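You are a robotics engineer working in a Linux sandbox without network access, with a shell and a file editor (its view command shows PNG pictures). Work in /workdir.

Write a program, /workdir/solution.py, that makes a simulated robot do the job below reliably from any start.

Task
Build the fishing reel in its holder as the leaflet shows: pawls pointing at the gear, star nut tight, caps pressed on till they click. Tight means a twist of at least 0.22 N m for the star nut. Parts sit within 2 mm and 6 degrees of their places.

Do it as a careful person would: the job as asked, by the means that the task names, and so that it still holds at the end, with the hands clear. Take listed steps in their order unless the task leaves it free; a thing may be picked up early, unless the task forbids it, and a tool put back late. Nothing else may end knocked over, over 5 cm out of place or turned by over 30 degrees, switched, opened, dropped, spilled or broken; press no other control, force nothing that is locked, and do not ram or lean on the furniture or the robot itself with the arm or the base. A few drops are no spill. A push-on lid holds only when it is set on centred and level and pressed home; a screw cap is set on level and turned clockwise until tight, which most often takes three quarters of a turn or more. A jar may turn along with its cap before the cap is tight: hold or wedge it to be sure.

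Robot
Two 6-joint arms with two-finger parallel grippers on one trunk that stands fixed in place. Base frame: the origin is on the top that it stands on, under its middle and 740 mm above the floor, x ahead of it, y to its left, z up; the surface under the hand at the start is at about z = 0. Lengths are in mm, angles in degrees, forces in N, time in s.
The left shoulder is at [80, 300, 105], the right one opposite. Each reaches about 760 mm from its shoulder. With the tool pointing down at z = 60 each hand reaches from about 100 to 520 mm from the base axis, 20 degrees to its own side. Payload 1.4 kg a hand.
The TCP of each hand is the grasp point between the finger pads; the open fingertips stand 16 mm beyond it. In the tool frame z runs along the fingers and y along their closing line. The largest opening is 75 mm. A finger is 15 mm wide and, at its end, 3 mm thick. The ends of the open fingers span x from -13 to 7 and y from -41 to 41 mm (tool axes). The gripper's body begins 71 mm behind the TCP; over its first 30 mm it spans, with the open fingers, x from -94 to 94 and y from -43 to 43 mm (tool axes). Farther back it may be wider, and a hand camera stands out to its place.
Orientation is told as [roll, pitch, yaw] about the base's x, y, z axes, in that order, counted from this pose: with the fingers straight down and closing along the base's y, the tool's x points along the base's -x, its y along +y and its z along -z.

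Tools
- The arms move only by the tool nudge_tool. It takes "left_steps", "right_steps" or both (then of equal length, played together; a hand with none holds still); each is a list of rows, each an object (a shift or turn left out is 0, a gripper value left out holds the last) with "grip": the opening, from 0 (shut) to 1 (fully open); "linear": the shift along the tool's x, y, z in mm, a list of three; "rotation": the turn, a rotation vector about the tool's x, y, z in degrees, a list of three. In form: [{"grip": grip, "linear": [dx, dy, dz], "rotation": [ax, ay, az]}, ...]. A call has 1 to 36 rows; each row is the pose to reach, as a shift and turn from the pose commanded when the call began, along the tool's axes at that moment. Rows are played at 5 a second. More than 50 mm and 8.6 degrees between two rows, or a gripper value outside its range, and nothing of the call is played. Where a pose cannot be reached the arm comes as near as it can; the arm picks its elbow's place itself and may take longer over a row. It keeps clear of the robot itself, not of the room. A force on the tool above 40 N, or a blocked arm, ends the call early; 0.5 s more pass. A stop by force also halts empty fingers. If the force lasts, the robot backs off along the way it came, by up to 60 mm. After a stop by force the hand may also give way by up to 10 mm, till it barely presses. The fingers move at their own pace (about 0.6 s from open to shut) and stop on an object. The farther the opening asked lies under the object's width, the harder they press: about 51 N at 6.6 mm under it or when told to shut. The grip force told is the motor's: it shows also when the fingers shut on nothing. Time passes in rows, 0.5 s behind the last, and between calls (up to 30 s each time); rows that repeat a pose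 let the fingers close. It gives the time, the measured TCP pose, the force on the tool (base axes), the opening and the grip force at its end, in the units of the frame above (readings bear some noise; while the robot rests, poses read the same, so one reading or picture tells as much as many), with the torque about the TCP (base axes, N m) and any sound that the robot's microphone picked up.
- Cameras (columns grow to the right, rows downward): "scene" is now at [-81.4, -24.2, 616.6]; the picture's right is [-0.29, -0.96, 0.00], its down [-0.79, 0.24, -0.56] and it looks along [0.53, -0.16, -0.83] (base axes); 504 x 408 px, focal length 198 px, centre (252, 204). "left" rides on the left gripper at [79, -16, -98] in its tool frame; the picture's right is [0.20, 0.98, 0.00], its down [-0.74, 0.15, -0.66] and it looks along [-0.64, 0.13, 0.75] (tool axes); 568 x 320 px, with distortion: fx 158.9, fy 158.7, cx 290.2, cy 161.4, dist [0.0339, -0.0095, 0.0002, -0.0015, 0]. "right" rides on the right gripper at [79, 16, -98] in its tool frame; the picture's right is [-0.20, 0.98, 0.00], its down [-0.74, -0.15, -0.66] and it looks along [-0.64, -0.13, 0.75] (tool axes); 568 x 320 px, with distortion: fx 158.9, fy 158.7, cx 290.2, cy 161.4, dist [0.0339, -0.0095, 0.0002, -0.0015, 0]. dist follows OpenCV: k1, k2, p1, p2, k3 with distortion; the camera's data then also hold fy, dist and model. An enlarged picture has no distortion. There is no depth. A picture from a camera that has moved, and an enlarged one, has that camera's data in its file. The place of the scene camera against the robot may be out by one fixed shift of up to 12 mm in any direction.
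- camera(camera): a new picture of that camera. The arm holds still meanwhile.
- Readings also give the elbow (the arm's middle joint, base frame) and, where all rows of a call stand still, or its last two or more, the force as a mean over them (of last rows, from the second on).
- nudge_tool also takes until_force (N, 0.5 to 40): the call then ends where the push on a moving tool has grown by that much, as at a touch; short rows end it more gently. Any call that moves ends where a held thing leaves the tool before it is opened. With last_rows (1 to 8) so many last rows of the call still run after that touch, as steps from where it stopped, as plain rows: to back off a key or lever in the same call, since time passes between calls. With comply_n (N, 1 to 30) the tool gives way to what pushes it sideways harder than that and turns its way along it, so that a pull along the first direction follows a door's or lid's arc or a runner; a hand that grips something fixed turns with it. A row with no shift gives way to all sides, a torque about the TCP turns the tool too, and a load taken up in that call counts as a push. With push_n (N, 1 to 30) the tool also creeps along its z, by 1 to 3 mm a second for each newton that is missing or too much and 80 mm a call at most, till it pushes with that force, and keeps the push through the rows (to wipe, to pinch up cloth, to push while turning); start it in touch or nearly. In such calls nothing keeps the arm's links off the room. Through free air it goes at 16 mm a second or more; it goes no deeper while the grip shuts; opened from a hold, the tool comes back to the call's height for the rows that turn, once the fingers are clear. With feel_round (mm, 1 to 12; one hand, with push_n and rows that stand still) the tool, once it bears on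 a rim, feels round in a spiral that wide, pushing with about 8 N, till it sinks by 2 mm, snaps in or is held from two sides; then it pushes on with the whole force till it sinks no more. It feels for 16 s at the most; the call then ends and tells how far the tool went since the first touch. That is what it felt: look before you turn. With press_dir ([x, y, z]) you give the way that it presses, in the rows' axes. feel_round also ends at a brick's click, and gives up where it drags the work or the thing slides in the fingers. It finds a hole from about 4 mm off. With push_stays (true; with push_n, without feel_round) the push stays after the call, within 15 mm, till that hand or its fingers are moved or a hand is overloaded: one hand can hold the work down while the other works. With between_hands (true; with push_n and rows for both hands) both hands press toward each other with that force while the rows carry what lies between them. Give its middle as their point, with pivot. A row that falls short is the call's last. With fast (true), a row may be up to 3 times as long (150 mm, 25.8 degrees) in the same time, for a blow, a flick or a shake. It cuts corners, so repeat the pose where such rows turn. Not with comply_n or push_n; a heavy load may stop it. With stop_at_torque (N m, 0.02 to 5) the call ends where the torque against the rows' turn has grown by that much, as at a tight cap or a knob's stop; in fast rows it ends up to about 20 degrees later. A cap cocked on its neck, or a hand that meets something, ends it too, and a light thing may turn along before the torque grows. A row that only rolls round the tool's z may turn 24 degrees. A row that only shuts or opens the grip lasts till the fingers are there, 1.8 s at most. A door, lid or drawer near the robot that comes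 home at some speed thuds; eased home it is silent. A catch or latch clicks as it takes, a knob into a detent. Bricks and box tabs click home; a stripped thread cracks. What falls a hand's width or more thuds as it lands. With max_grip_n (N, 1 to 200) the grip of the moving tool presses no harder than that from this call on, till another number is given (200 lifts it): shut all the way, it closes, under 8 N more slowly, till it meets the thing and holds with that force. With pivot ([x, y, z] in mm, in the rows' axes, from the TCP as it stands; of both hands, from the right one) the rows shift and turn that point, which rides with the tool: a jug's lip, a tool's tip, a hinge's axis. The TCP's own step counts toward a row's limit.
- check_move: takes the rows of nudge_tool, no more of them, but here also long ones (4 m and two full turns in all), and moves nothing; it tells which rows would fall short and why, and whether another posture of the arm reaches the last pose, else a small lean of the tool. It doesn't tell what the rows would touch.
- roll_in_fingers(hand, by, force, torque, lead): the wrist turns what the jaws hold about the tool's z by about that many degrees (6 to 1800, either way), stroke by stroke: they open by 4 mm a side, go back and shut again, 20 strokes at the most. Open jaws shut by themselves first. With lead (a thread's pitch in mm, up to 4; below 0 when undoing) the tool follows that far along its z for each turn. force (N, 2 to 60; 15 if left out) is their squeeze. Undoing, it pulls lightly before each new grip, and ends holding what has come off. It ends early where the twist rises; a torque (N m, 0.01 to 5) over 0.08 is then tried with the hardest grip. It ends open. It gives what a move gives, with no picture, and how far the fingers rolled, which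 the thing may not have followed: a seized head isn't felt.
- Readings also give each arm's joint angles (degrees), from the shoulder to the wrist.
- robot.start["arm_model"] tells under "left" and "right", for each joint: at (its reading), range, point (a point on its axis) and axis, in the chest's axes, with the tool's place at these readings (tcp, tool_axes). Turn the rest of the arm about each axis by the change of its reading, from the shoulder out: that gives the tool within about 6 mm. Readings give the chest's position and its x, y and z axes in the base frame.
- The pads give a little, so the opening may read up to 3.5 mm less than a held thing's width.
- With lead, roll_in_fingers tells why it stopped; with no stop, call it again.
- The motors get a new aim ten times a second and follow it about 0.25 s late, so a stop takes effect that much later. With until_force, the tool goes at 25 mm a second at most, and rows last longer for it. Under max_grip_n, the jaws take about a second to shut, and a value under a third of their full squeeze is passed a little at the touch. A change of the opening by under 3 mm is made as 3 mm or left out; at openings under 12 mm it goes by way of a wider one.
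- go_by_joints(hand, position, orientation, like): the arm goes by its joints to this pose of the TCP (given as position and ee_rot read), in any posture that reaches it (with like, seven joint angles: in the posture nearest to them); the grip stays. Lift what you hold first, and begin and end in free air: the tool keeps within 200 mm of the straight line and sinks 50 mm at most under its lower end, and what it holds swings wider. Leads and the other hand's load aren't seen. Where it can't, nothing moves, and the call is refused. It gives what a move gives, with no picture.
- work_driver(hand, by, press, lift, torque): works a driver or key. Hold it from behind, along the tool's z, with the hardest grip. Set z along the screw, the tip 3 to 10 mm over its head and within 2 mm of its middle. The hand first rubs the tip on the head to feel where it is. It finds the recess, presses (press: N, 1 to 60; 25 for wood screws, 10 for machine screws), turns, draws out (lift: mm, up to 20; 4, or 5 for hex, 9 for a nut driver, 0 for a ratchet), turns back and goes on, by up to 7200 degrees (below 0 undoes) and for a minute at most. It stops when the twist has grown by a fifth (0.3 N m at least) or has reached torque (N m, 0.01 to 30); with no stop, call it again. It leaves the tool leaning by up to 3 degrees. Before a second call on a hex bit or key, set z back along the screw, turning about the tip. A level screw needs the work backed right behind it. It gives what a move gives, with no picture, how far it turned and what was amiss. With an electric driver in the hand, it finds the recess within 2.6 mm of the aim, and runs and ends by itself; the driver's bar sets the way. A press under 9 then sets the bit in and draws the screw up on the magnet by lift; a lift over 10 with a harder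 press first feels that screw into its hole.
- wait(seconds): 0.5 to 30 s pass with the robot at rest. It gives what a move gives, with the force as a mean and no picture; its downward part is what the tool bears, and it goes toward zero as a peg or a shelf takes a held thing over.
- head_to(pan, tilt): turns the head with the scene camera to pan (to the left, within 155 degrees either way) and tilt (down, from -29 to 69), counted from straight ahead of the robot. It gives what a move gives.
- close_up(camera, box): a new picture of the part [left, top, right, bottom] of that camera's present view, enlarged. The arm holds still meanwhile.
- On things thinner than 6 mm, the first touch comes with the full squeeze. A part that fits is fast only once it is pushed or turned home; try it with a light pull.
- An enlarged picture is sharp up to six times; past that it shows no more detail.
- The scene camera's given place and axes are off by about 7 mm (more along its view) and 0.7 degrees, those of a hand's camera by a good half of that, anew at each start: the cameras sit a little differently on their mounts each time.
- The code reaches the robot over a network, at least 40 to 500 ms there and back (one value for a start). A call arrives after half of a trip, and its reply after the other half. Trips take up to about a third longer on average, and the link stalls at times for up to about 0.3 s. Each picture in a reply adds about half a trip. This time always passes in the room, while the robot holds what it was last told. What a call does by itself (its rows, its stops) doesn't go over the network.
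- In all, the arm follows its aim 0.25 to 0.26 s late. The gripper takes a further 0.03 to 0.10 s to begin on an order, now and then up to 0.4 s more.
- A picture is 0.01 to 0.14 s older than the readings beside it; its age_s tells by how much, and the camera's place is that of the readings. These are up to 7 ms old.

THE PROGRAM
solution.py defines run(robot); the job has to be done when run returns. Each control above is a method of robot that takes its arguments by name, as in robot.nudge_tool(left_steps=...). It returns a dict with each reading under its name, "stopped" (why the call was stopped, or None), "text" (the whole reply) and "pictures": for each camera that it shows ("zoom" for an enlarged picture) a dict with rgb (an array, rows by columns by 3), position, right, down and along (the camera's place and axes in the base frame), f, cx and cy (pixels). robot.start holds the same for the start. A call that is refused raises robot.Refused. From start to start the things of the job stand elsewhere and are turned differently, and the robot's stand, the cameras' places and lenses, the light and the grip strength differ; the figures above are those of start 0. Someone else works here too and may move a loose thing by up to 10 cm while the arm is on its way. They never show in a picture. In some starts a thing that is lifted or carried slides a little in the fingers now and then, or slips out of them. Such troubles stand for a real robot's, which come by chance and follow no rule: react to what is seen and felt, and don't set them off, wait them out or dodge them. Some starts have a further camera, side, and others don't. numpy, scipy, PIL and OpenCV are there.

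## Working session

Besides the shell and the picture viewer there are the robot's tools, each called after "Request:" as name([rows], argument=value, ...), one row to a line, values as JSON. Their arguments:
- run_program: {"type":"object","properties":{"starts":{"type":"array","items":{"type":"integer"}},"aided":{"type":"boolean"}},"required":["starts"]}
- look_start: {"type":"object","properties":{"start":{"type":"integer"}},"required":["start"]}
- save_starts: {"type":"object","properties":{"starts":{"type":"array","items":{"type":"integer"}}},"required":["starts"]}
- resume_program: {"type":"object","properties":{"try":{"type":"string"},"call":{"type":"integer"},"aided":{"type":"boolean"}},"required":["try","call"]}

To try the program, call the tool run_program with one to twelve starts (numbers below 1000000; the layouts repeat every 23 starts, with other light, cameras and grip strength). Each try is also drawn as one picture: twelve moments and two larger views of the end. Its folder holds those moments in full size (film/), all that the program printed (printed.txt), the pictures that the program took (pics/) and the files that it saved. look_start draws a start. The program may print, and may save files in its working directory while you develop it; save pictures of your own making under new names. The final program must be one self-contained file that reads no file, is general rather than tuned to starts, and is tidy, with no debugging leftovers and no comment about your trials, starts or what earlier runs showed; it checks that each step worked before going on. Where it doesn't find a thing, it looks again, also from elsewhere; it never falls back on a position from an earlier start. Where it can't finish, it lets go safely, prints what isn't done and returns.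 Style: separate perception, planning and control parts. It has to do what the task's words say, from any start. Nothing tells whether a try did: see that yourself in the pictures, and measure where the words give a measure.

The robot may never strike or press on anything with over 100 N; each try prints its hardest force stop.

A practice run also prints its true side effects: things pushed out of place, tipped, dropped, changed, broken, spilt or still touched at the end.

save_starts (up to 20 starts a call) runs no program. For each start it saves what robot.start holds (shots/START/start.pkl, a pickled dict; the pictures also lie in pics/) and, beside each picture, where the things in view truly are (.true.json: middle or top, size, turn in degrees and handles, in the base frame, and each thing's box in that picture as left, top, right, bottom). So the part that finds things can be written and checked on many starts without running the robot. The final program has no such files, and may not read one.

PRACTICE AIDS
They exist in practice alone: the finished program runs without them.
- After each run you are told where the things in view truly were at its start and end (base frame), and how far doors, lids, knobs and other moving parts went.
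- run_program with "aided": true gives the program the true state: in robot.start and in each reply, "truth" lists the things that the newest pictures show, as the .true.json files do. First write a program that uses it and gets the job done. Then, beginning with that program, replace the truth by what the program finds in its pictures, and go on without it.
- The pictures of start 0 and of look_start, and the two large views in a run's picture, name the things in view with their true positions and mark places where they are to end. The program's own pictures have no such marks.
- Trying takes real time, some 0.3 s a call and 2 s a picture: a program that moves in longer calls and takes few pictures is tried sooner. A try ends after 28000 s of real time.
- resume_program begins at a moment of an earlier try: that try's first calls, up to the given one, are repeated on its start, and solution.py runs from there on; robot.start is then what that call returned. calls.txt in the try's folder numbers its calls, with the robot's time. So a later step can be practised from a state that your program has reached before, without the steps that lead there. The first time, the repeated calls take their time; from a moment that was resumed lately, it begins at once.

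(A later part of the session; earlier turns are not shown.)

Request:
run_program(starts=[250,251,252,253,254,255,256,257,258,259,260,261], aided=false)

```text
start 250: the program ran to its end; ended at 1687 s after 1426 calls; force stops 0; side effects: none; picture: runs/053_start250/film.png
truly, at the start (base frame, mm): reel back plate middle [228.0, -49.0, 49.0], turned -40.0 degrees; check pawl middle [70.0, -145.0, 5.0], turned 10.0 degrees; ratchet gear middle [321.0, 212.0, 5.0], turned 134.0 degrees; ball bearing middle [415.0, -12.0, 4.0], turned 173.0 degrees; line spool middle [278.0, -343.0, 29.0], turned 136.0 degrees; ball bearing middle [111.0, -182.0, 4.0], turned -167.0 degrees; cork washer middle [578.0, -173.0, 17.0], turned -45.0 degrees; pressure plate middle [625.0, -294.0, 4.0], turned -134.0 degrees; spacer sleeve middle [344.0, -451.0, 6.0], turned -116.0 degrees; reel handle middle [525.0, -335.0, 13.0], turned -172.0 degrees; reel handle middle [546.0, -286.0, 13.0], turned 42.0 degrees; line guard middle [170.0, -226.0, 21.0], turned 43.0 degrees; spindle cap middle [790.0, -351.0, 7.0], turned 123.0 degrees; handle cap middle [373.0, 93.0, 7.0], turned -55.0 degrees; sea line box middle [354.0, 354.0, 55.0], turned -37.0 degrees; washer rest middle [578.0, -173.0, 8.0], turned -45.0 degrees
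truly, at the end (base frame, mm): reel back plate middle [402.0, -205.0, 67.0], turned -46.0 degrees; ratchet gear middle [399.0, -208.0, 30.0], turned 44.0 degrees; ball bearing middle [400.0, -208.0, 38.0], turned 157.0 degrees; line spool middle [400.0, -208.0, 65.0], turned 155.0 degrees; cork washer middle [400.0, -208.0, 74.0], turned -45.0 degrees; pressure plate middle [400.0, -208.0, 79.0], turned -105.0 degrees; reel handle middle [362.0, -191.0, 73.0], turned 33.0 degrees; line guard middle [351.0, -255.0, 44.0], turned 134.0 degrees; star nut middle [399.0, -208.0, 101.0], turned -59.0 degrees; spindle cap middle [399.0, -208.0, 115.0], turned 129.0 degrees; handle cap middle [362.0, -191.0, 92.0], turned 154.0 degrees; handle cap middle [437.0, -225.0, 92.0], turned -110.0 degrees
The reel is built.

start 251: the program ran to its end; ended at 2314 s after 1562 calls; force stops 0; side effects: none; picture: runs/053_start251/film.png
truly, at the start (base frame, mm): reel back plate middle [190.0, -12.0, 49.0], turned -47.0 degrees; check pawl middle [352.0, 199.0, 5.0], turned 34.0 degrees; ratchet gear middle [418.0, 165.0, 5.0], turned 37.0 degrees; ball bearing middle [428.0, -100.0, 4.0], turned 149.0 degrees; line spool middle [241.0, -692.0, 29.0], turned -100.0 degrees; ball bearing middle [366.0, 3.0, 4.0], turned 59.0 degrees; cork washer middle [369.0, -374.0, 17.0], turned -84.0 degrees; pressure plate middle [436.0, -233.0, 4.0], turned -35.0 degrees; spacer sleeve middle [332.0, -278.0, 6.0], turned 47.0 degrees; reel handle middle [483.0, -543.0, 13.0], turned 64.0 degrees; line guard middle [353.0, 301.0, 21.0], turned 119.0 degrees; star nut middle [317.0, -513.0, 6.0], turned -169.0 degrees; spindle cap middle [318.0, -458.0,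 7.0], turned -2.0 degrees; handle cap middle [329.0, 136.0, 7.0], turned -18.0 degrees; handle cap middle [360.0, 63.0, 7.0], turned -23.0 degrees; washer rest middle [369.0, -374.0, 8.0], turned -84.0 degrees
truly, at the end (base frame, mm): reel back plate middle [288.0, -180.0, 67.0], turned -91.0 degrees; check pawl middle [283.0, -211.0, 29.0], turned 90.0 degrees; ratchet gear middle [284.0, -179.0, 30.0], turned -2.0 degrees; ball bearing middle [284.0, -180.0, 68.0], turned 148.0 degrees; line spool middle [284.0, -179.0, 65.0], turned -70.0 degrees; ball bearing middle [284.0, -180.0, 38.0], turned 43.0 degrees; line guard middle [216.0, -179.0, 44.0], turned 90.0 degrees; handle cap middle [298.0, -218.0, 92.0], turned -60.0 degrees; handle cap middle [270.0, -141.0, 92.0], turned -35.0 degrees
Once more: the pawl has to be taken anew
Once more: the gear isn't where it was
The reel is built.

start 252: the program ran to its end; ended at 1959 s after 1684 calls; force stops 0; side effects: none; picture: runs/053_start252/film.png
truly, at the start (base frame, mm): reel back plate middle [302.0, 340.0, 49.0], turned -84.0 degrees; check pawl middle [330.0, 529.0, 5.0], turned -107.0 degrees; ratchet gear middle [363.0, 645.0, 5.0], turned 172.0 degrees; ball bearing middle [527.0, 392.0, 4.0], turned 0.0 degrees; line spool middle [132.0, 89.0, 29.0], turned 65.0 degrees; ball bearing middle [182.0, 559.0, 4.0], turned 90.0 degrees; cork washer middle [444.0, 16.0, 17.0], turned -58.0 degrees; pressure plate middle [419.0, 138.0, 4.0], turned -128.0 degrees; spacer sleeve middle [219.0, -131.0, 6.0], turned -144.0 degrees; reel handle middle [186.0, -313.0, 13.0], turned 122.0 degrees; reel handle middle [551.0, -235.0, 13.0], turned 171.0 degrees; line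 guard middle [209.0, 225.0, 21.0], turned -105.0 degrees; star nut middle [332.0, -81.0, 6.0], turned 111.0 degrees; spindle cap middle [337.0, -173.0, 7.0], turned -18.0 degrees; handle cap middle [484.0, 382.0, 7.0], turned -121.0 degrees; handle cap middle [483.0, 246.0, 7.0], turned -84.0 degrees
truly, at the end (base frame, mm): reel back plate middle [289.0, 121.0, 67.0], turned -91.0 degrees; check pawl middle [285.0, 89.0, 29.0], turned 89.0 degrees; ratchet gear middle [285.0, 121.0, 30.0], turned 88.0 degrees; ball bearing middle [285.0, 121.0, 68.0], turned -76.0 degrees; line spool middle [285.0, 121.0, 65.0], turned 107.0 degrees; cork washer middle [285.0, 121.0, 74.0], turned -78.0 degrees; pressure plate middle [285.0, 121.0, 79.0], turned -143.0 degrees; reel handle middle [298.0, 81.0, 72.0], turned -42.0 degrees; reel handle middle [274.0, 160.0, 73.0], turned 172.0 degrees; line guard middle [217.0, 122.0, 44.0], turned 89.0 degrees; star nut middle [285.0, 121.0, 101.0], turned 89.0 degrees; spindle cap middle [285.0, 121.0, 115.0], turned -3.0 degrees; handle cap middle [273.0, 160.0, 92.0], turned -178.0 degrees; handle cap middle [297.0, 81.0, 92.0], turned -37.0 degrees; lantern hood middle [280.0, -890.0, 18.0], turned -90.0 degrees
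The reel is built.

start 253: the program ran to its end; ended at 1973 s after 1436 calls; force stops 0; side effects: none; picture: runs/053_start253/film.png
truly, at the start (base frame, mm): reel back plate middle [184.0, -76.0, 49.0], turned 140.0 degrees; check pawl middle [107.0, 82.0, 5.0], turned -32.0 degrees; check pawl middle [315.0, 48.0, 5.0], turned 146.0 degrees; ratchet gear middle [70.0, 152.0, 5.0], turned 41.0 degrees; ball bearing middle [520.0, -95.0, 4.0], turned 180.0 degrees; line spool middle [628.0, -484.0, 29.0], turned 125.0 degrees; ball bearing middle [349.0, -14.0, 4.0], turned -120.0 degrees; cork washer middle [633.0, -281.0, 17.0], turned -59.0 degrees; pressure plate middle [353.0, -442.0, 4.0], turned 97.0 degrees; spacer sleeve middle [815.0, -326.0, 6.0], turned -22.0 degrees; reel handle middle [764.0, -285.0, 13.0], turned 85.0 degrees; reel handle middle [571.0, -165.0, 13.0], turned -42.0 degrees; line guard middle [391.0, -70.0, 21.0], turned 149.0 degrees; star nut middle [455.0, -388.0, 6.0], turned 153.0 degrees; spindle cap middle [687.0, -345.0, 7.0], turned 49.0 degrees; handle cap middle [256.0, 100.0, 7.0], turned -21.0 degrees
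truly, at the end (base frame, mm): reel back plate middle [403.0, -206.0, 67.0], turned -45.0 degrees; ratchet gear middle [400.0, -209.0, 29.0], turned -50.0 degrees; ball bearing middle [401.0, -209.0, 68.0], turned 165.0 degrees; line spool middle [400.0, -209.0, 64.0], turned 137.0 degrees; ball bearing middle [400.0, -209.0, 38.0], turned -160.0 degrees; cork washer middle [401.0, -209.0, 73.0], turned -61.0 degrees; pressure plate middle [400.0, -209.0, 79.0], turned 125.0 degrees; spacer sleeve middle [400.0, -209.0, 89.0], turned -44.0 degrees; reel handle middle [431.0, -237.0, 72.0], turned 56.0 degrees; reel handle middle [370.0, -181.0, 72.0], turned -39.0 degrees; line guard middle [352.0, -257.0, 44.0], turned 135.0 degrees; star nut middle [400.0, -209.0, 100.0], turned 105.0 degrees; spindle cap middle [400.0, -209.0, 115.0], turned 36.0 degrees; handle cap middle [370.0, -181.0, 92.0], turned -61.0 degrees; handle cap middle [431.0, -237.0, 92.0], turned 112.0 degrees; sea line box middle [354.0, 354.0, 55.0], turned -37.0 degrees
The reel is built.

start 254: the program ran to its end; ended at 1892 s after 1321 calls; force stops 0; side effects: none; picture: runs/053_start254/film.png
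truly, at the start (base frame, mm): reel back plate middle [142.0, -58.0, 49.0], turned -1.0 degrees; check pawl middle [152.0, 119.0, 5.0], turned 76.0 degrees; check pawl middle [417.0, -47.0, 5.0], turned 173.0 degrees; ratchet gear middle [297.0, 140.0, 5.0], turned 104.0 degrees; ball bearing middle [359.0, 70.0, 4.0], turned 59.0 degrees; line spool middle [160.0, -623.0, 29.0], turned -78.0 degrees; ball bearing middle [393.0, -137.0, 4.0], turned -74.0 degrees; cork washer middle [449.0, -244.0, 17.0], turned -52.0 degrees; pressure plate middle [453.0, -369.0, 4.0], turned 41.0 degrees; spacer sleeve middle [366.0, -270.0, 6.0], turned 124.0 degrees; reel handle middle [422.0, -609.0, 13.0], turned 94.0 degrees; reel handle middle [354.0, -446.0, 13.0], turned 14.0 degrees; line guard middle [432.0, 88.0, 21.0], turned -158.0 degrees; spindle cap middle [373.0, -528.0, 7.0], turned 153.0 degrees; handle cap middle [348.0, 0.0, 7.0], turned -53.0 degrees; handle cap middle [308.0, 52.0, 7.0], turned -42.0 degrees
truly, at the end (base frame, mm): reel back plate middle [289.0, -179.0, 67.0], turned -91.0 degrees; check pawl middle [285.0, -210.0, 29.0], turned 89.0 degrees; ball bearing middle [285.0, -179.0, 38.0], turned 44.0 degrees; line spool middle [285.0, -179.0, 65.0], turned 108.0 degrees; cork washer middle [285.0, -179.0, 74.0], turned -32.0 degrees; pressure plate middle [285.0, -179.0, 79.0], turned 84.0 degrees; reel handle middle [273.0, -140.0, 72.0], turned -113.0 degrees; reel handle middle [298.0, -218.0, 73.0], turned -12.0 degrees; line guard middle [217.0, -178.0, 44.0], turned -91.0 degrees; star nut middle [285.0, -179.0, 101.0], turned -32.0 degrees; spindle cap middle [285.0, -179.0, 115.0], turned -119.0 degrees; handle cap middle [298.0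, -218.0, 92.0], turned -111.0 degrees; handle cap middle [273.0, -140.0, 92.0], turned -52.0 degrees
The reel is built.

start 255: the program ran to its end; ended at 1868 s after 1423 calls; force stops 0; side effects: none; picture: runs/053_start255/film.png
truly, at the start (base frame, mm): reel back plate middle [381.0, 310.0, 49.0], turned -69.0 degrees; check pawl middle [275.0, 447.0, 5.0], turned -113.0 degrees; ratchet gear middle [582.0, 357.0, 5.0], turned -23.0 degrees; ball bearing middle [533.0, 398.0, 4.0], turned -103.0 degrees; line spool middle [-79.0, -99.0, 29.0], turned -126.0 degrees; ball bearing middle [695.0, 330.0, 4.0], turned 150.0 degrees; cork washer middle [304.0, -34.0, 17.0], turned -142.0 degrees; pressure plate middle [381.0, 80.0, 4.0], turned -33.0 degrees; spacer sleeve middle [399.0, 2.0, 6.0], turned -176.0 degrees; reel handle middle [167.0, 204.0, 13.0], turned 74.0 degrees; reel handle middle [146.0, 5.0, 13.0], turned -44.0 degrees; line guard middle [198.0, 462.0, 21.0], turned 73.0 degrees; star nut middle [143.0, 127.0, 6.0], turned -119.0 degrees; spindle cap middle [164.0, -157.0, 7.0], turned 95.0 degrees; handle cap middle [581.0, 244.0, 7.0], turned -55.0 degrees; handle cap middle [549.0, 143.0, 7.0], turned 128.0 degrees
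truly, at the end (base frame, mm): reel back plate middle [290.0, 164.0, 67.0], turned -136.0 degrees; check pawl middle [265.0, 145.0, 29.0], turned 45.0 degrees; ratchet gear middle [287.0, 167.0, 30.0], turned -70.0 degrees; ball bearing middle [287.0, 166.0, 38.0], turned -135.0 degrees; line spool middle [288.0, 167.0, 65.0], turned -115.0 degrees; ball bearing middle [287.0, 167.0, 68.0], turned 134.0 degrees; pressure plate middle [287.0, 167.0, 79.0], turned -33.0 degrees; spacer sleeve middle [287.0, 167.0, 89.0], turned -148.0 degrees; line guard middle [240.0, 215.0, 44.0], turned 44.0 degrees; star nut middle [287.0, 167.0, 101.0], turned -136.0 degrees; spindle cap middle [287.0, 167.0, 115.0], turned 169.0 degrees; handle cap middle [270.0, 130.0, 92.0], turned -82.0 degrees; handle cap middle [305.0, 204.0, 92.0], turned 134.0 degrees; leaflet middle [-241.0, -833.0, 133.0], turned -135.0 degrees; reel grease box middle [255.0, -396.0, 30.0], turned -137.0 degrees
The reel is built.

start 256: the program ran to its end; ended at 1778 s after 1417 calls; force stops 0; side effects: none; picture: runs/053_start256/film.png
truly, at the start (base frame, mm): reel back plate middle [176.0, 53.0, 49.0], turned -92.0 degrees; ratchet gear middle [328.0, 98.0, 5.0], turned -95.0 degrees; ball bearing middle [356.0, 169.0, 4.0], turned -161.0 degrees; line spool middle [439.0, -222.0, 29.0], turned -80.0 degrees; ball bearing middle [374.0, 302.0, 4.0], turned -15.0 degrees; cork washer middle [382.0, -405.0, 17.0], turned -121.0 degrees; pressure plate middle [478.0, -509.0, 4.0], turned -122.0 degrees; spacer sleeve middle [275.0, -358.0, 6.0], turned -170.0 degrees; reel handle middle [454.0, -384.0, 13.0], turned -107.0 degrees; reel handle middle [182.0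, -266.0, 13.0], turned 77.0 degrees; line guard middle [467.0, 76.0, 21.0], turned 85.0 degrees; star nut middle [222.0, -601.0, 6.0], turned 140.0 degrees; spindle cap middle [288.0, -510.0, 7.0], turned -159.0 degrees; handle cap middle [416.0, 67.0, 7.0], turned -66.0 degrees; handle cap middle [490.0, 25.0, 7.0], turned -158.0 degrees; washer rest middle [382.0, -405.0, 8.0], turned -121.0 degrees
truly, at the end (base frame, mm): reel back plate middle [290.0, -180.0, 67.0], turned -91.0 degrees; ratchet gear middle [286.0, -180.0, 30.0], turned -136.0 degrees; ball bearing middle [287.0, -180.0, 38.0], turned 167.0 degrees; line spool middle [286.0, -180.0, 65.0], turned -70.0 degrees; ball bearing middle [286.0, -180.0, 68.0], turned -75.0 degrees; pressure plate middle [286.0, -180.0, 79.0], turned -76.0 degrees; reel handle middle [272.0, -141.0, 73.0], turned 3.0 degrees; reel handle middle [300.0, -218.0, 72.0], turned 94.0 degrees; line guard middle [218.0, -179.0, 44.0], turned -91.0 degrees; star nut middle [286.0, -180.0, 101.0], turned -90.0 degrees; spindle cap middle [286.0, -180.0, 115.0], turned -80.0 degrees; handle cap middle [273.0, -141.0, 92.0], turned -89.0 degrees; handle cap middle [300.0, -218.0, 92.0], turned -170.0 degrees
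The reel is built.

start 257: the program ran to its end; ended at 1546 s after 1382 calls; force stops 0; side effects: none; picture: runs/053_start257/film.png
truly, at the start (base frame, mm): reel back plate middle [785.0, 308.0, 49.0], turned -43.0 degrees; check pawl middle [471.0, 322.0, 5.0], turned 72.0 degrees; check pawl middle [480.0, 479.0, 5.0], turned 35.0 degrees; ratchet gear middle [610.0, 314.0, 5.0], turned -20.0 degrees; ball bearing middle [212.0, 318.0, 4.0], turned 120.0 degrees; line spool middle [134.0, 76.0, 29.0], turned 108.0 degrees; ball bearing middle [494.0, 33.0, 4.0], turned -143.0 degrees; cork washer middle [380.0, -3.0, 17.0], turned -151.0 degrees; pressure plate middle [218.0, 238.0, 4.0], turned 56.0 degrees; spacer sleeve middle [314.0, -176.0, 6.0], turned -171.0 degrees; reel handle middle [443.0, 54.0, 13.0], turned 82.0 degrees; reel handle middle [47.0, -107.0, 13.0], turned -55.0 degrees; line guard middle [264.0, 463.0, 21.0], turned -77.0 degrees; star nut middle [173.0, -49.0, 6.0], turned -139.0 degrees; spindle cap middle [218.0, -295.0, 7.0], turned -25.0 degrees; handle cap middle [662.0, 248.0, 7.0], turned -76.0 degrees
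truly, at the end (base frame, mm): reel back plate middle [359.0, 164.0, 67.0], turned -136.0 degrees; check pawl middle [334.0, 145.0, 29.0], turned 45.0 degrees; check pawl middle [379.0, 189.0, 29.0], turned -136.0 degrees; ratchet gear middle [356.0, 167.0, 30.0], turned -23.0 degrees; line spool middle [357.0, 167.0, 65.0], turned 65.0 degrees; ball bearing middle [357.0, 167.0, 38.0], turned -125.0 degrees; cork washer middle [356.0, 167.0, 74.0], turned -135.0 degrees; pressure plate middle [357.0, 167.0, 79.0], turned 117.0 degrees; reel handle middle [374.0, 204.0, 73.0], turned 160.0 degrees; reel handle middle [340.0, 130.0, 73.0], turned -35.0 degrees; line guard middle [309.0, 216.0, 44.0], turned -136.0 degrees; star nut middle [357.0, 167.0, 101.0], turned -135.0 degrees; spindle cap middle [357.0, 167.0, 115.0], turned 123.0 degrees; handle cap middle [339.0, 130.0, 92.0], turned -102.0 degrees; handle cap middle [374.0, 204.0, 92.0], turned -160.0 degrees; leaflet middle [-171.0, -833.0, 133.0], turned -135.0 degrees
The reel is built.

start 258: the program ran to its end; ended at 2241 s after 1813 calls; force stops 0; side effects: none; picture: runs/053_start258/film.png
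truly, at the start (base frame, mm): reel back plate middle [184.0, -128.0, 49.0], turned 112.0 degrees; check pawl middle [149.0, 18.0, 5.0], turned -58.0 degrees; check pawl middle [102.0, -35.0, 5.0], turned 116.0 degrees; ratchet gear middle [225.0, 61.0, 5.0], turned 73.0 degrees; ball bearing middle [393.0, -77.0, 4.0], turned 85.0 degrees; line spool middle [509.0, -408.0, 29.0], turned -160.0 degrees; ball bearing middle [296.0, 107.0, 4.0], turned 98.0 degrees; cork washer middle [593.0, -258.0, 17.0], turned -43.0 degrees; pressure plate middle [647.0, -598.0, 4.0], turned 75.0 degrees; spacer sleeve middle [624.0, -210.0, 6.0], turned -47.0 degrees; reel handle middle [506.0, -570.0, 13.0], turned -18.0 degrees; reel handle middle [363.0, -469.0, 13.0], turned -25.0 degrees; line guard middle [50.0, 52.0, 21.0], turned -46.0 degrees; star nut middle [636.0, -343.0, 6.0], turned -173.0 degrees; handle cap middle [357.0, -43.0, 7.0], turned 5.0 degrees; handle cap middle [448.0, -46.0, 7.0], turned -42.0 degrees
truly, at the end (base frame, mm): reel back plate middle [402.0, -205.0, 67.0], turned -46.0 degrees; ball bearing middle [399.0, -208.0, 68.0], turned -26.0 degrees; line spool middle [400.0, -208.0, 65.0], turned 154.0 degrees; cork washer middle [399.0, -208.0, 74.0], turned -32.0 degrees; pressure plate middle [399.0, -208.0, 79.0], turned 118.0 degrees; spacer sleeve middle [399.0, -207.0, 89.0], turned -50.0 degrees; reel handle middle [363.0, -190.0, 72.0], turned 94.0 degrees; line guard middle [350.0, -255.0, 44.0], turned 135.0 degrees; star nut middle [399.0, -208.0, 101.0], turned -106.0 degrees; spindle cap middle [399.0, -208.0, 115.0], turned 68.0 degrees; handle cap middle [363.0, -190.0, 92.0], turned -7.0 degrees; handle cap middle [436.0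, -226.0, 92.0], turned -68.0 degrees
Once more: the spool slipped out of the fingers
Once more: the star nut slipped out of the fingers
Once more: the spindle cap isn't where it was
Once more: the spindle cap isn't where it was
Once more: the spindle cap isn't where it was
Once more: the spindle cap isn't where it was
Once more: the spindle cap isn't where it was
Once more: the spindle cap isn't where it was
Once more: the spindle cap isn't where it was
Once more: the spindle cap isn't where it was
Once more: the spindle cap isn't where it was
Once more: the handle isn't where it was
Once more: the handle isn't where it was
Once more: the handle isn't where it was
Once more: the handle isn't where it was
Once more: the handle isn't where it was
Once more: the handle isn't where it was
Once more: the handle isn't where it was
The reel is built.

start 259: the program ran to its end; ended at 1997 s after 1461 calls; force stops 0; side effects: none; picture: runs/053_start259/film.png
truly, at the start (base frame, mm): reel back plate middle [273.0, 293.0, 49.0], turned 145.0 degrees; ratchet gear middle [333.0, 555.0, 5.0], turned 114.0 degrees; ball bearing middle [534.0, 518.0, 4.0], turned 91.0 degrees; line spool middle [295.0, -263.0, 29.0], turned -128.0 degrees; ball bearing middle [439.0, 335.0, 4.0], turned 38.0 degrees; cork washer middle [386.0, -11.0, 17.0], turned -112.0 degrees; spacer sleeve middle [482.0, -244.0, 6.0], turned -19.0 degrees; reel handle middle [439.0, -90.0, 13.0], turned -94.0 degrees; line guard middle [248.0, 430.0, 21.0], turned 164.0 degrees; spindle cap middle [439.0, -238.0, 7.0], turned -60.0 degrees; handle cap middle [539.0, 382.0, 7.0], turned 172.0 degrees; handle cap middle [455.0, 193.0, 7.0], turned -1.0 degrees; reel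 grease box middle [660.0, -300.0, 30.0], turned -92.0 degrees; leaflet middle [631.0, 114.0, 133.0], turned -92.0 degrees; washer rest middle [386.0, -11.0, 8.0], turned -112.0 degrees; sea line box middle [650.0, 550.0, 55.0], turned -82.0 degrees
truly, at the end (base frame, mm): reel back plate middle [289.0, 121.0, 67.0], turned -91.0 degrees; ratchet gear middle [285.0, 121.0, 30.0], turned 21.0 degrees; ball bearing middle [285.0, 121.0, 68.0], turned -30.0 degrees; line spool middle [285.0, 121.0, 65.0], turned -69.0 degrees; ball bearing middle [285.0, 121.0, 38.0], turned -7.0 degrees; cork washer middle [284.0, 121.0, 74.0], turned -105.0 degrees; line guard middle [217.0, 122.0, 44.0], turned 89.0 degrees; handle cap middle [300.0, 83.0, 92.0], turned 133.0 degrees; handle cap middle [270.0, 159.0, 92.0], turned -55.0 degrees
Once more: the bearing isn't where it was
The reel is built.

start 260: the program ran to its end; ended at 1990 s after 2019 calls; force stops 0; side effects: none; picture: runs/053_start260/film.png
truly, at the start (base frame, mm): reel back plate middle [789.0, 315.0, 49.0], turned -47.0 degrees; check pawl middle [598.0, 294.0, 5.0], turned 11.0 degrees; ratchet gear middle [711.0, 413.0, 5.0], turned -67.0 degrees; ball bearing middle [469.0, 189.0, 4.0], turned 110.0 degrees; line spool middle [172.0, 192.0, 29.0], turned -115.0 degrees; ball bearing middle [534.0, 221.0, 4.0], turned -72.0 degrees; reel handle middle [325.0, 298.0, 13.0], turned 5.0 degrees; reel handle middle [316.0, -10.0, 13.0], turned 24.0 degrees; line guard middle [420.0, 260.0, 21.0], turned 2.0 degrees; star nut middle [220.0, -220.0, 6.0], turned -32.0 degrees; handle cap middle [613.0, 227.0, 7.0], turned -149.0 degrees; handle cap middle [514.0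, 144.0, 7.0], turned -72.0 degrees; reel grease box middle [325.0, -396.0, 30.0], turned -137.0 degrees; washer rest middle [193.0, -16.0, 8.0], turned -148.0 degrees; leaflet middle [596.0, -64.0, 133.0], turned -131.0 degrees
truly, at the end (base frame, mm): reel back plate middle [360.0, 164.0, 67.0], turned -136.0 degrees; check pawl middle [334.0, 145.0, 29.0], turned 44.0 degrees; ratchet gear middle [357.0, 167.0, 29.0], turned -119.0 degrees; ball bearing middle [357.0, 167.0, 68.0], turned 51.0 degrees; line spool middle [357.0, 167.0, 64.0], turned -133.0 degrees; reel handle middle [329.0, 137.0, 72.0], turned -98.0 degrees; line guard middle [310.0, 216.0, 44.0], turned -136.0 degrees; handle cap middle [329.0, 137.0, 92.0], turned 167.0 degrees; handle cap middle [385.0, 197.0, 92.0], turned -70.0 degrees; leaflet middle [-171.0, -833.0, 133.0], turned -135.0 degrees; lantern hood middle [-361.0, -544.0, 18.0], turned -135.0 degrees; reel grease box middle [325.0, -396.0, 30.0], turned -137.0 degrees; wire guard middle [-410.0, -693.0, 48.0], turned -135.0 degrees
Once more: the spool slipped out of the fingers
Once more: the star nut isn't where it was
Once more: the star nut isn't where it was
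Once more: the arm was stopped on its way
Once more: the arm was stopped on its way
Once more: the arm was stopped on its way
Once more: the arm was stopped on its way
Once more: no free way for the arm
The reel is built.

start 261: the program ran to its end; ended at 1499 s after 1378 calls; force stops 0; side effects: none; picture: runs/053_start261/film.png
truly, at the start (base frame, mm): reel back plate middle [257.0, 28.0, 49.0], turned 178.0 degrees; check pawl middle [116.0, 60.0, 5.0], turned 99.0 degrees; check pawl middle [185.0, 201.0, 5.0], turned 166.0 degrees; ratchet gear middle [306.0, 154.0, 5.0], turned -98.0 degrees; ball bearing middle [149.0, -47.0, 4.0], turned -86.0 degrees; line spool middle [106.0, -468.0, 29.0], turned 114.0 degrees; ball bearing middle [485.0, 77.0, 4.0], turned 136.0 degrees; cork washer middle [404.0, -372.0, 17.0], turned -118.0 degrees; pressure plate middle [339.0, -528.0, 4.0], turned 166.0 degrees; spacer sleeve middle [395.0, -202.0, 6.0], turned 173.0 degrees; reel handle middle [226.0, -292.0, 13.0], turned 165.0 degrees; reel handle middle [333.0, -659.0, 13.0], turned 142.0 degrees; line guard middle [311.0, 232.0, 21.0], turned 122.0 degrees; spindle cap middle [288.0, -477.0, 7.0], turned 113.0 degrees; handle cap middle [368.0, -66.0, 7.0], turned 7.0 degrees; handle cap middle [446.0, -217.0, 7.0], turned -17.0 degrees
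truly, at the end (base frame, mm): reel back plate middle [289.0, -179.0, 67.0], turned -91.0 degrees; ratchet gear middle [285.0, -179.0, 30.0], turned -137.0 degrees; line spool middle [285.0, -179.0, 65.0], turned -72.0 degrees; ball bearing middle [285.0, -179.0, 68.0], turned 74.0 degrees; pressure plate middle [285.0, -179.0, 79.0], turned -121.0 degrees; reel handle middle [272.0, -141.0, 73.0], turned -162.0 degrees; reel handle middle [298.0, -218.0, 73.0], turned 130.0 degrees; line guard middle [217.0, -178.0, 44.0], turned 89.0 degrees; star nut middle [285.0, -179.0, 101.0], turned 149.0 degrees; spindle cap middle [285.0, -179.0, 115.0], turned -172.0 degrees; handle cap middle [272.0, -140.0, 92.0], turned 10.0 degrees; handle cap middle [298.0, -218.0, 92.0], turned 1.0 degrees
The reel is built.
```

```bash
cd /workdir && cp solution.py final_053.py && ls runs/053_start260 && ls runs/053_start260/pics | wc -l && ls runs/053_start260/film && tail -n 12 runs/053_start260/calls.txt | cut -c1-260; grep -c -i "click\|snap" runs/053_start*/calls.txt; grep -i "stop\|blocked\|leant" runs/053_start260/calls.txt | cut -c1-240 | head -20
```

```text
calls.txt
film
film.png
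pics
printed.txt
solution.py
804
00_0s.png
01_71s.png
02_120s.png
03_202s.png
04_310s.png
05_482s.png
06_734s.png
07_907s.png
08_1117s.png
09_1378s.png
10_1705s.png
11_1990s.png
2008 1977.0 s nudge_tool
2009 1978.0 s nudge_tool
2010 1979.0 s nudge_tool
2011 1980.4 s nudge_tool
2012 1980.5 s close_up
2013 1980.6 s close_up
2014 1981.2 s close_up
2015 1981.8 s check_move
2016 1982.0 s check_move
2017 1989.0 s nudge_tool
2018 1989.1 s check_move
2019 1990.3 s nudge_tool
runs/053_start250/calls.txt:0
runs/053_start251/calls.txt:0
runs/053_start252/calls.txt:0
runs/053_start253/calls.txt:0
runs/053_start254/calls.txt:0
runs/053_start255/calls.txt:0
runs/053_start256/calls.txt:0
runs/053_start257/calls.txt:0
runs/053_start258/calls.txt:0
runs/053_start259/calls.txt:0
runs/053_start260/calls.txt:0
runs/053_start261/calls.txt:0
```

```bash
cd /workdir && sed -n 400,810p src/70_job.py
```

```text
        """
        room = self.room(arm)
        grasp = righting_grasp(room, thing)
        if grasp is None:
            return self.make_handy(arm, thing, goal, lambda pose: righting_grasp(room, Thing(thing.kind, pose)))
        self.pick(arm, thing, grasp)
        room, spots = self.room(arm), free_spots(self.scene, thing, arm.linkage, goal)[:4]
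        for (kind, raised), spot in itertools.product(raised_grasps(thing.kind, grasp), spots):
            if settings_of(room, kind, raised, Pose(spot), 10, 0, turns=ALL_WAYS):
                thing.kind, arm.grasp = kind, raised
                self.set_down(arm, Pose(spot), ALL_WAYS)
                self.forget(thing)
                return True
        raise Trouble(f"the {thing.kind.name} can't be stood up")

    def set_down(self, arm, place, turns=None):
        """Sets the load down on the table."""
        setting = settings_of(self.room(arm), arm.load.kind, arm.grasp, place, 10, TABLE_DROP, turns=turns, slack=1.0)
        if setting is None:
            raise Trouble(f"the {arm.load.kind.name} can't be set down")
        place = place @ Pose(R=rot_z(setting.turn))
        self.go(arm, arm.posture.nearest_joints(place.raised(18) @ arm.grasp.part.inverse())[0])
        self.check_load(arm)
        tool = place @ arm.grasp.part.inverse()
        arm.slide(tool.raised(6))
        arm.touch_down(tool.raised(3), 12.0 - setting.short)
        arm.relax()
        thing = arm.load
        self.let_go(arm, LOOSE, place.p[2] + thing.kind.shape.height)
        thing.pose, thing.unsure = thing.pose.raised(place.p[2] - thing.pose.p[2]), 3.0

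    def let_go(self, arm, state, clear_of):
        """Opens the fingers and draws the hand straight up till its fingertips are above some height."""
        thing, opening = arm.load, arm.grasp.hold.width + 7
        thing.pose, thing.state = thing.pose.levelled(), state
        arm.load = None
        arm.open(opening)
        arm.slide(arm.tool.raised(max(clear_of + 6 - arm.tool((0, 0, FINGERTIP))[2], 5)), 12.0)
        arm.grasp = None


class Builder(Bench):
    """Fits the parts one after the other."""

    def __init__(self, robot):
        super().__init__(robot)
        self.fitted, self.fitter = {}, None
        self.twist, self.tight_grips = 0.0, 0

    def seat_pose(self, seat):
        return self.scene.one(seat.base).pose @ seat.pose

    def approach(self, seat):
        """How far above its seat a part is clear of all that is built."""
        return seat.rise if seat.base is HOLDER else HOLDER_TOP + SPINDLE_TOP - self.seat_pose(seat).p[2]

    def built(self, but):
        """The things that sit on other seats than one: the plate square in its pocket, the others centred on their pins."""
        for seat, thing in self.fitted.items():
            place = self.seat_pose(seat)
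            if seat is not but and seat.base is HOLDER:
                thing.pose = Pose(thing.pose.p, rot_z(place.yaw + np.clip(wrap(thing.pose.yaw - place.yaw), -1, 1)))
            elif seat is not but:
                thing.pose = Pose(place.p, thing.pose.R)
        return [thing for seat, thing in self.fitted.items() if seat is not but]

    def best_plan(self, thing, seat, leans):
        """The arm that can best bring a thing to a seat, with cost and grasp; or None."""
        plans = [(plan_move(self.room(arm), thing, self.seat_pose(seat), self.approach(seat), seat.drop, leans), arm)
                 for arm in self.arms if thing.kind is seat.kind]
        plans = [(arm, *plan) for plan, arm in plans if plan and plan[0] < WORST_PLAN]
        return min(plans, key=lambda plan: plan[1], default=None)

    def fetch(self, seat):
        """Gets a part for a seat into a hand that can fit it; a hand that leans far has to do only where no other can."""
        for leans in (LEANS,) if seat.kind is WASHER else (UPRIGHT_LEANS, LEANS):
            for _ in range(8):
                self.search(seat.kind)
                known = self.scene.loose(seat.kind)[:seat.kind.count]
                plans = {thing: self.best_plan(thing, seat, leans) for thing in known if thing.merit > 0.8 * known[0].merit}
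                thing = min(plans, key=lambda thing: plans[thing][1] if plans[thing] else WORST_PLAN)
                arm = plans[thing][0] if plans[thing] else self.handiest_arm(thing)
                thing = self.confirm(arm, thing)
                plan = self.best_plan(thing, seat, leans)
                if plan and plan[0] is arm:
                    self.pick(arm, thing, plan[2])
                    return arm
                if not plan and not any(self.prepare(one, thing, seat, leans) for one in (arm, arm.partner)):
                    break
        self.forget(thing)
        self.begin_afresh()
        raise Trouble(f"the {seat.kind.name} can't be brought to its place")

    def prepare(self, arm, thing, seat, leans):
        """Takes one step toward having a thing stand so that it can be fitted; tells whether there was such a step."""
        goal = self.seat_pose(seat).p
        if thing.kind is not seat.kind:
            return self.stand_up(arm, thing, goal)
        return self.make_handy(arm, thing, goal, lambda pose: self.best_plan(Thing(seat.kind, pose), seat, leans))

    def sight_seat(self, arm, seat):
        """Looks at the load, the holder and the thing that carries the seat."""
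        holder, base = self.scene.one(HOLDER), self.scene.one(seat.base)
        near = arm.eye.view(arm.tool([(0, 0, FINGERTIP)]), 4.0 if seat.kind.shape.radius < 30 else 2.0)
        views = (arm.eye.view([holder.middle - ahead * unit(flat(arm.tool.R[:, 0]))], 1.8) for ahead in (0, 60, 120))
        wide = next(filter(None, views), None)
        if wide is None:
            raise Trouble("the holder is out of sight")
        if arm.load:
            self.check_load(arm, view=near)
            for view in (near, wide):
                view.blockers.append((arm.load.kind.shape, arm.grasp.part))
        built = self.built(seat)
        seated = [self.fitted[seat]] if seat in self.fitted and not arm.load else []
        in_front = [thing.placed for thing in seated + built]
        found = arm.eye.insist(wide, holder, in_front, 0.25, play=holder.unsure / 2, yaw_play=0.5)
        holder.unsure = 0.4
        if base is not holder:
            for thing in [thing for thing in built if thing is base or thing.kind is SPOOL and thing.turned]:
                others = [other.placed for other in seated + built if other is not thing]
                found = arm.eye.follow(wide, thing, others, 0.2, 0.7, 2.0) or found
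            pile = {thing: base.pose.inverse() @ thing.pose for thing in self.built(seat) if thing.pose.p[2] >= base.pose.p[2]}
            whole = Shape(Placed(thing.kind.shape, pose) for thing, pose in pile.items())
            found = arm.eye.follow(near, base, [thing.placed for thing in seated], 0.2, 0.7, 1.0, shape=whole) or found
            for thing in pile.keys() - {base}:
                thing.pose = base.pose @ pile[thing]
        if not found:
            raise Trouble(f"the {base.kind.name} doesn't show")

    def insert(self, arm, seat):
        """Brings the load over its seat, lines it up by sight and lowers it."""
        kind, over = arm.load.kind, self.approach(seat)
        setting = settings_of(self.room(arm), kind, arm.grasp, self.seat_pose(seat), over, seat.drop, slack=1.0)
        if setting is None:
            raise Trouble(f"the {kind.name} has to be taken anew")

        def tool(height):
            return (self.seat_pose(seat) @ Pose(R=rot_z(setting.turn))).raised(height) @ arm.grasp.part.inverse()

        def line_up(pose, **options):
            if not arm.settle(pose, arm.grasp.part.p, **options):
                raise Trouble(f"the {kind.name} can't be lined up")

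        def sinks(depth, trial):
            arm.slide(tool(max(seat.rise - depth, setting.short - 1)).shifted(trial), 3.0, free=False)
            return seat.rise - self.height_over(arm, seat) > 0.7 * depth - 1.4

        self.go(arm, arm.posture.nearest_joints(tool(over + 15))[0])
        if over > seat.rise + 1:
            self.sight_seat(arm, seat)
            line_up(tool(over + 8), within=2.5, tries=1)
            arm.slide(tool(seat.rise + 12), 15.0)
        arm.clicks = 0
        for attempt, (ahead, aside) in enumerate(SEEKING):
            for height in (7, 2.5) if attempt == 0 else (2.5,):
                self.sight_seat(arm, seat)
                arm.slide(tool(seat.rise + height))
            self.sight_seat(arm, seat)
            trial = flat(arm.tool.R @ [ahead, aside, 0])
            line_up(tool(seat.rise + 2).shifted(trial))
            if sinks(7, trial) and (kind in CLICKING or sinks(min(12, seat.rise - setting.short + 1), trial)):
                break
            self.note_standing(arm, seat.rise - 1 - self.height_over(arm, seat))
            arm.slide(tool(seat.rise + 4), free=False)
        else:
            raise Trouble(f"the {kind.name} won't go on")
        self.fitted[seat] = arm.load
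        if kind is NUT:
            return arm.press(arm.tool.raised(-10), 5.0)
        lowered = arm.lower(tool(setting.short))
        if kind is BEARING:
            self.pass_shoulder(arm, tool(setting.short))
        if seat.firm:
            arm.press(tool(setting.short), FIRM_PUSH, 0.0 if setting.short else 8.0)
        elif not lowered and self.height_over(arm, seat) > 3 + (setting.short and seat.drop):
            arm.press(tool(setting.short), FIRM_PUSH / 2)
        elif not setting.short and kind is not SPOOL:  # a push on the spool would jolt the pawls
            arm.press(tool(0), LIGHT_PUSH)
        arm.relax()
        thing = arm.load
        self.let_go(arm, FITTED, self.seat_pose(seat).p[2] + max(seat.rise, kind.shape.height + setting.short))
        thing.pose, thing.unsure = self.seat_pose(seat) @ Pose(R=rot_z(setting.turn)), 1.0

    def pass_shoulder(self, arm, tool):
        """Centres a load anew while it stands on the spindle's shoulder; forced past that, it would shoot down."""
        line = tool
        for turn in (0, 120, -120):
            arm.press(line, FIRM_PUSH / 3)
            if arm.load.pose.p[2] < HOLDER_TOP + SPINDLE_SHOULDER - 5:
                return
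            off = flat(arm.tool.p - tool.p)
            line = tool.shifted(off + rot_z(turn) @ unit(off))
            arm.relax()
            arm.settle(line.raised(arm.tool.p[2] + 5 - line.p[2]), within=0.6, tries=2)

    def note_standing(self, arm, sunk):
        """A load that stands on a pin and seems to have sunk is that much nearer to the camera than it looked."""
        sight = unit(arm.grasp.part.p - arm.eye.mount.p)
        if abs(sunk) < 4:
            arm.grasp.part = arm.grasp.part.shifted(0.7 * sunk * sight / min((arm.tool.R @ sight)[2], -0.5))

    def see_home(self, arm, seat):
        """Looks whether a part sits on its seat, and presses it down while it doesn't."""
        thing = self.fitted[seat]
        for tries_left in (2, 1, 0):
            off = self.measure(arm, seat)
            home = off.p[2] < 4.5 and arm.clicks if seat.kind in CLICKING else off.p[2] < (1.3 if seat.firm else 2.5)
            straight = seat.kind is not PAWL or abs(off.yaw) < 3
            if home and straight or not tries_left:
                break
            if home:
                self.straighten(arm, seat, off.yaw)
            else:
                self.press_home(arm, seat, thing)
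        if not home and (off.p[2] > 3.5 or seat.kind in CLICKING):
            raise Stuck(f"the {seat.kind.name} doesn't go home")
        if not straight and abs(off.yaw) > 7:
            raise Trouble("the pawl doesn't point at the gear")
        thing.pose = Pose(self.seat_pose(seat).p, thing.pose.R)

    def straighten(self, arm, seat, turned):
        """Grips a pawl on its pin and turns it back."""
        pawl = self.fitted[seat]
        pawl.pose = Pose(self.seat_pose(seat).p + 1.5 * UP, pawl.pose.R)
        plan = plan_move(self.room(arm, [pawl]), pawl, self.seat_pose(seat).raised(1.5), 0, 0)
        if plan:
            grasp = plan[1]
            tool = pawl.pose @ grasp.part.inverse()
            self.go(arm, arm.posture.nearest_joints(tool.raised(14))[0], grasp.opening)
            self.sight_seat(arm, seat)
            tool = Pose(self.seat_pose(seat).p + 1.5 * UP, pawl.pose.R) @ grasp.part.inverse()
            for height in (8, 0):
                arm.settle(tool.raised(height), within=0.6)
            arm.close(grasp.hold)
            arm.slide(arm.tool.turned(rot_z(-turned), self.seat_pose(seat).p), free=False)
            arm.open(grasp.opening)
            arm.slide(arm.tool.raised(14))

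    def press_home(self, arm, seat, thing):
        """Presses on a part from above with the fingertips."""
        place = Pose(self.seat_pose(seat).p, thing.pose.R)
        clear = max(seat.rise - seat.kind.shape.height, seat.drop, thing.pose.p[2] - place.p[2]) + 8
        tool = plan_press(self.room(arm, [thing]), seat.kind, place, clear)
        if tool is None:
            raise Stuck(f"the {seat.kind.name} can't be pressed home")
        self.go(arm, arm.posture.nearest_joints(tool.raised(clear))[0], PRESSING_GAPS[seat.kind])
        self.sight_seat(arm, seat)
        arm.settle(tool.raised(clear - 4), within=0.8)
        arm.lower(tool)
        arm.press(tool, FIRM_PUSH if seat.firm else FIRM_PUSH / 2, 8.0)
        arm.relax()
        arm.slide(tool.raised(clear), 12.0)

    def measure(self, arm, seat):
        """Looks how a part sits, from elsewhere if need be; returns its pose in its seat's frame."""
        thing = self.fitted[seat]
        place = Pose(self.seat_pose(seat).p, thing.pose.R)
        others = [other.placed for other in self.scene.things if other.state == FITTED and other is not thing]

        def hidden(eye):
            return hidden_share(thing.kind.shape, place, eye, others)

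        for distance in (None, 70.0, 120.0):
            joints = distance and viewpoint(self.room(arm), thing.middle, distance, hidden)
            if joints is not None:
                self.go(arm, joints, 50.0)
            if distance or hidden(arm.tool(arm.eye.mount.p)) < 0.5:
                self.sight_seat(arm, seat)
                fit = arm.eye.seated(thing.kind, Pose(self.seat_pose(seat).p, place.R), seat.rise + 2, others)
                if fit.score > GOOD_FIT:
                    thing.pose = Pose(flat(self.seat_pose(seat).p) + fit.pose.p[2] * UP, rot_z(fit.pose.yaw))
                    return self.seat_pose(seat).inverse() @ fit.pose
        self.forget(self.fitted.pop(seat))
        raise Trouble(f"the {seat.kind.name} isn't on its seat")

    def height_over(self, arm, seat):
        return arm.load.pose.p[2] - self.seat_pose(seat).p[2]

    def screw_on(self, arm, seat):
        """Turns the nut stroke by stroke, till it is tight in two grips."""
        nut = self.fitted[seat]
        for _ in range(40):
            if not arm.load:
                arm = self.fitter = max(self.arms, key=lambda one: spanner_grasp(self.room(one), nut)[0] + 40 * (one is arm))
                self.grip_nut(arm, seat, nut)
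            self.tight_grips = self.tight_grips + 1 if self.stroke(arm, seat) else 0
            arm.relax()
            nut.pose, nut.state = Pose(flat(self.seat_pose(seat).p) + nut.pose.p[2] * UP, rot_z(nut.pose.yaw)), FITTED
            arm.load = None
            arm.open(62)
            if self.tight_grips == 2:
                self.scene.one(SPOOL).turned = True
                arm.slide(arm.tool.raised(35), 12.0)
                if self.measure(arm, seat).p[2] > 2.5:
                    raise Stuck("the star nut jams on the thread")
                return
        raise Stuck("the star nut doesn't get tight")

    def stroke(self, arm, seat):
        """Turns the nut as far as the wrist allows, by short steps once it resists; tells whether it got tight."""
        axis = self.seat_pose(seat).p
        tool = Pose(flat(axis) + (arm.load.pose.p[2] - 1) * UP, rot_z(arm.load.pose.yaw)) @ arm.grasp.part.inverse()
        left, twists = free_swing(self.room(arm), tool, axis, arm.gap), [0.0, 0.0]
        arm.slide(tool, free=False, push=5.0)
        while left > 0 and min(twists[-2:]) < TIGHT_TWIST and twists[-1] < 1.5 * TIGHT_TWIST:
            snug = self.twist > FREE_TWIST
            step = min(left, 3 if snug else 24 if self.height_over(arm, seat) < 2.5 else 75)
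            tool = tool.raised(arm.tool.p[2] - 0.3 - tool.p[2])
            if not arm.swing(tool, axis, -step, 5.0, **{} if snug else {"stop_at_torque": 0.3}):
                self.twist = TIGHT_TWIST
                return False
            tool, left = tool.turned(rot_z(-step), axis), left - step
            twists.append(arm.twist)
            self.twist = max(arm.twist, 0.9 * self.twist)
        return twists[-1] >= TIGHT_TWIST

    def grip_nut(self, arm, seat, nut):
        """Swings the open hand back over the nut, and grips it across its points."""
        for _ in range(3):
            axis, yaw = nut.pose.p, nut.pose.yaw
            grasp = spanner_grasp(self.room(arm), nut)[1]
            above = (nut.pose @ grasp.part.inverse()).raised(6)
            if norm(flat(arm.tool.p - axis)) > 15:
                self.go(arm, arm.posture.nearest_joints(above.raised(30))[0], 62)
            angle = arm.posture.read[5] - arm.posture.nearest_joints(above)[0][5]
            arm.slide(above.turned(rot_z(-angle), axis), opening=62)
            arm.swing(above.turned(rot_z(-angle), axis), axis, angle)
            self.measure(arm, seat)
            nut.pose = Pose(nut.pose.p, rot_z(yaw + wrap(nut.pose.yaw - yaw, NUT.period)))
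            if abs(wrap(nut.pose.yaw - yaw)) < 8 and norm(flat(arm.tool.p - axis)) < 15:
                break
        else:
            raise Trouble("the star nut can't be gripped")
        arm.slide(nut.pose @ grasp.part.inverse(), opening=52)
        arm.settle(nut.pose @ grasp.part.inverse(), within=0.8, tries=2)
        arm.close(grasp.hold)
        part = arm.tool.inverse() @ nut.pose
        grasp.part = part.shifted([0, -part.p[1], 0])
        arm.load, arm.grasp, nut.state = nut, grasp, HELD

    def fit(self, seat):
        """Fits one part, and begins again where a step goes wrong."""
        slipped = False
        self.begin_afresh()
        for attempt in range(30):
            try:
                for arm in [arm for arm in self.arms if arm.load]:
                    self.recover(arm, seat, slipped)
                if seat not in self.fitted:
                    self.fitter = self.fetch(seat)
                    self.insert(self.fitter, seat)
                return (self.screw_on if seat.kind is NUT else self.see_home)(self.fitter, seat)
            except SETBACKS as trouble:
                print("Once more:", trouble)
                slipped = isinstance(trouble, Slip)
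                for arm in [arm for arm in self.arms if not arm.parked and not slipped]:
                    arm.posture.take_back_leap()
                    if attempt:
                        arm.posture.mistrust()
        raise Stuck(f"the {seat.kind.name} isn't fitted")

    def recover(self, arm, seat, slipped):
        """Frees a hand after a trouble. A part that slipped out right over its seat may be on it."""
        thing, place = arm.load, self.seat_pose(seat)
        over_seat = thing.kind is seat.kind and norm(flat(thing.pose.p - place.p)) < 6
        if slipped or seat in self.fitted:
            arm.load = None
            if over_seat:
                height = np.clip(thing.pose.p[2] - place.p[2], 0, seat.rise)
                self.fitted[seat], thing.state, thing.pose = thing, FITTED, Pose(place.p + height * UP, rot_z(thing.pose.yaw))
            else:
                self.forget(thing)
            arm.open(arm.grasp.hold.width + 7)
        arm.slide(arm.tool.raised(max(place.p[2] + seat.rise + 12 - thing.pose.p[2], 12) if over_seat else 12), free=False)
        if arm.load:
            self.put_aside(arm)

    def finish(self):
        """Sets down what is still in a hand, right below it if nowhere else, and draws the arms aside."""
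        for arm in sorted(self.arms, key=lambda arm: arm.load is None):
            for step in (self.put_aside, self.put_aside, self.put_under):
                with contextlib.suppress(Trouble, Stuck):
                    if arm.load:
                        step(arm)
            with contextlib.suppress(Trouble):
                self.park(arm)


def run(robot):
    builder, done = Builder(robot), 0
    try:
        builder.start()
        builder.find_holder()
        for seat in STEPS:
            builder.fit(seat)
            done = max(done, SEATS.index(seat) + 1)
        print("The reel is built.")
    except (Stuck, *SETBACKS) as reason:
        print(f"Stopped: {reason}. Not done:", ", ".join(seat.kind.name for seat in SEATS[done:]))
    finally:
        builder.finish()
```

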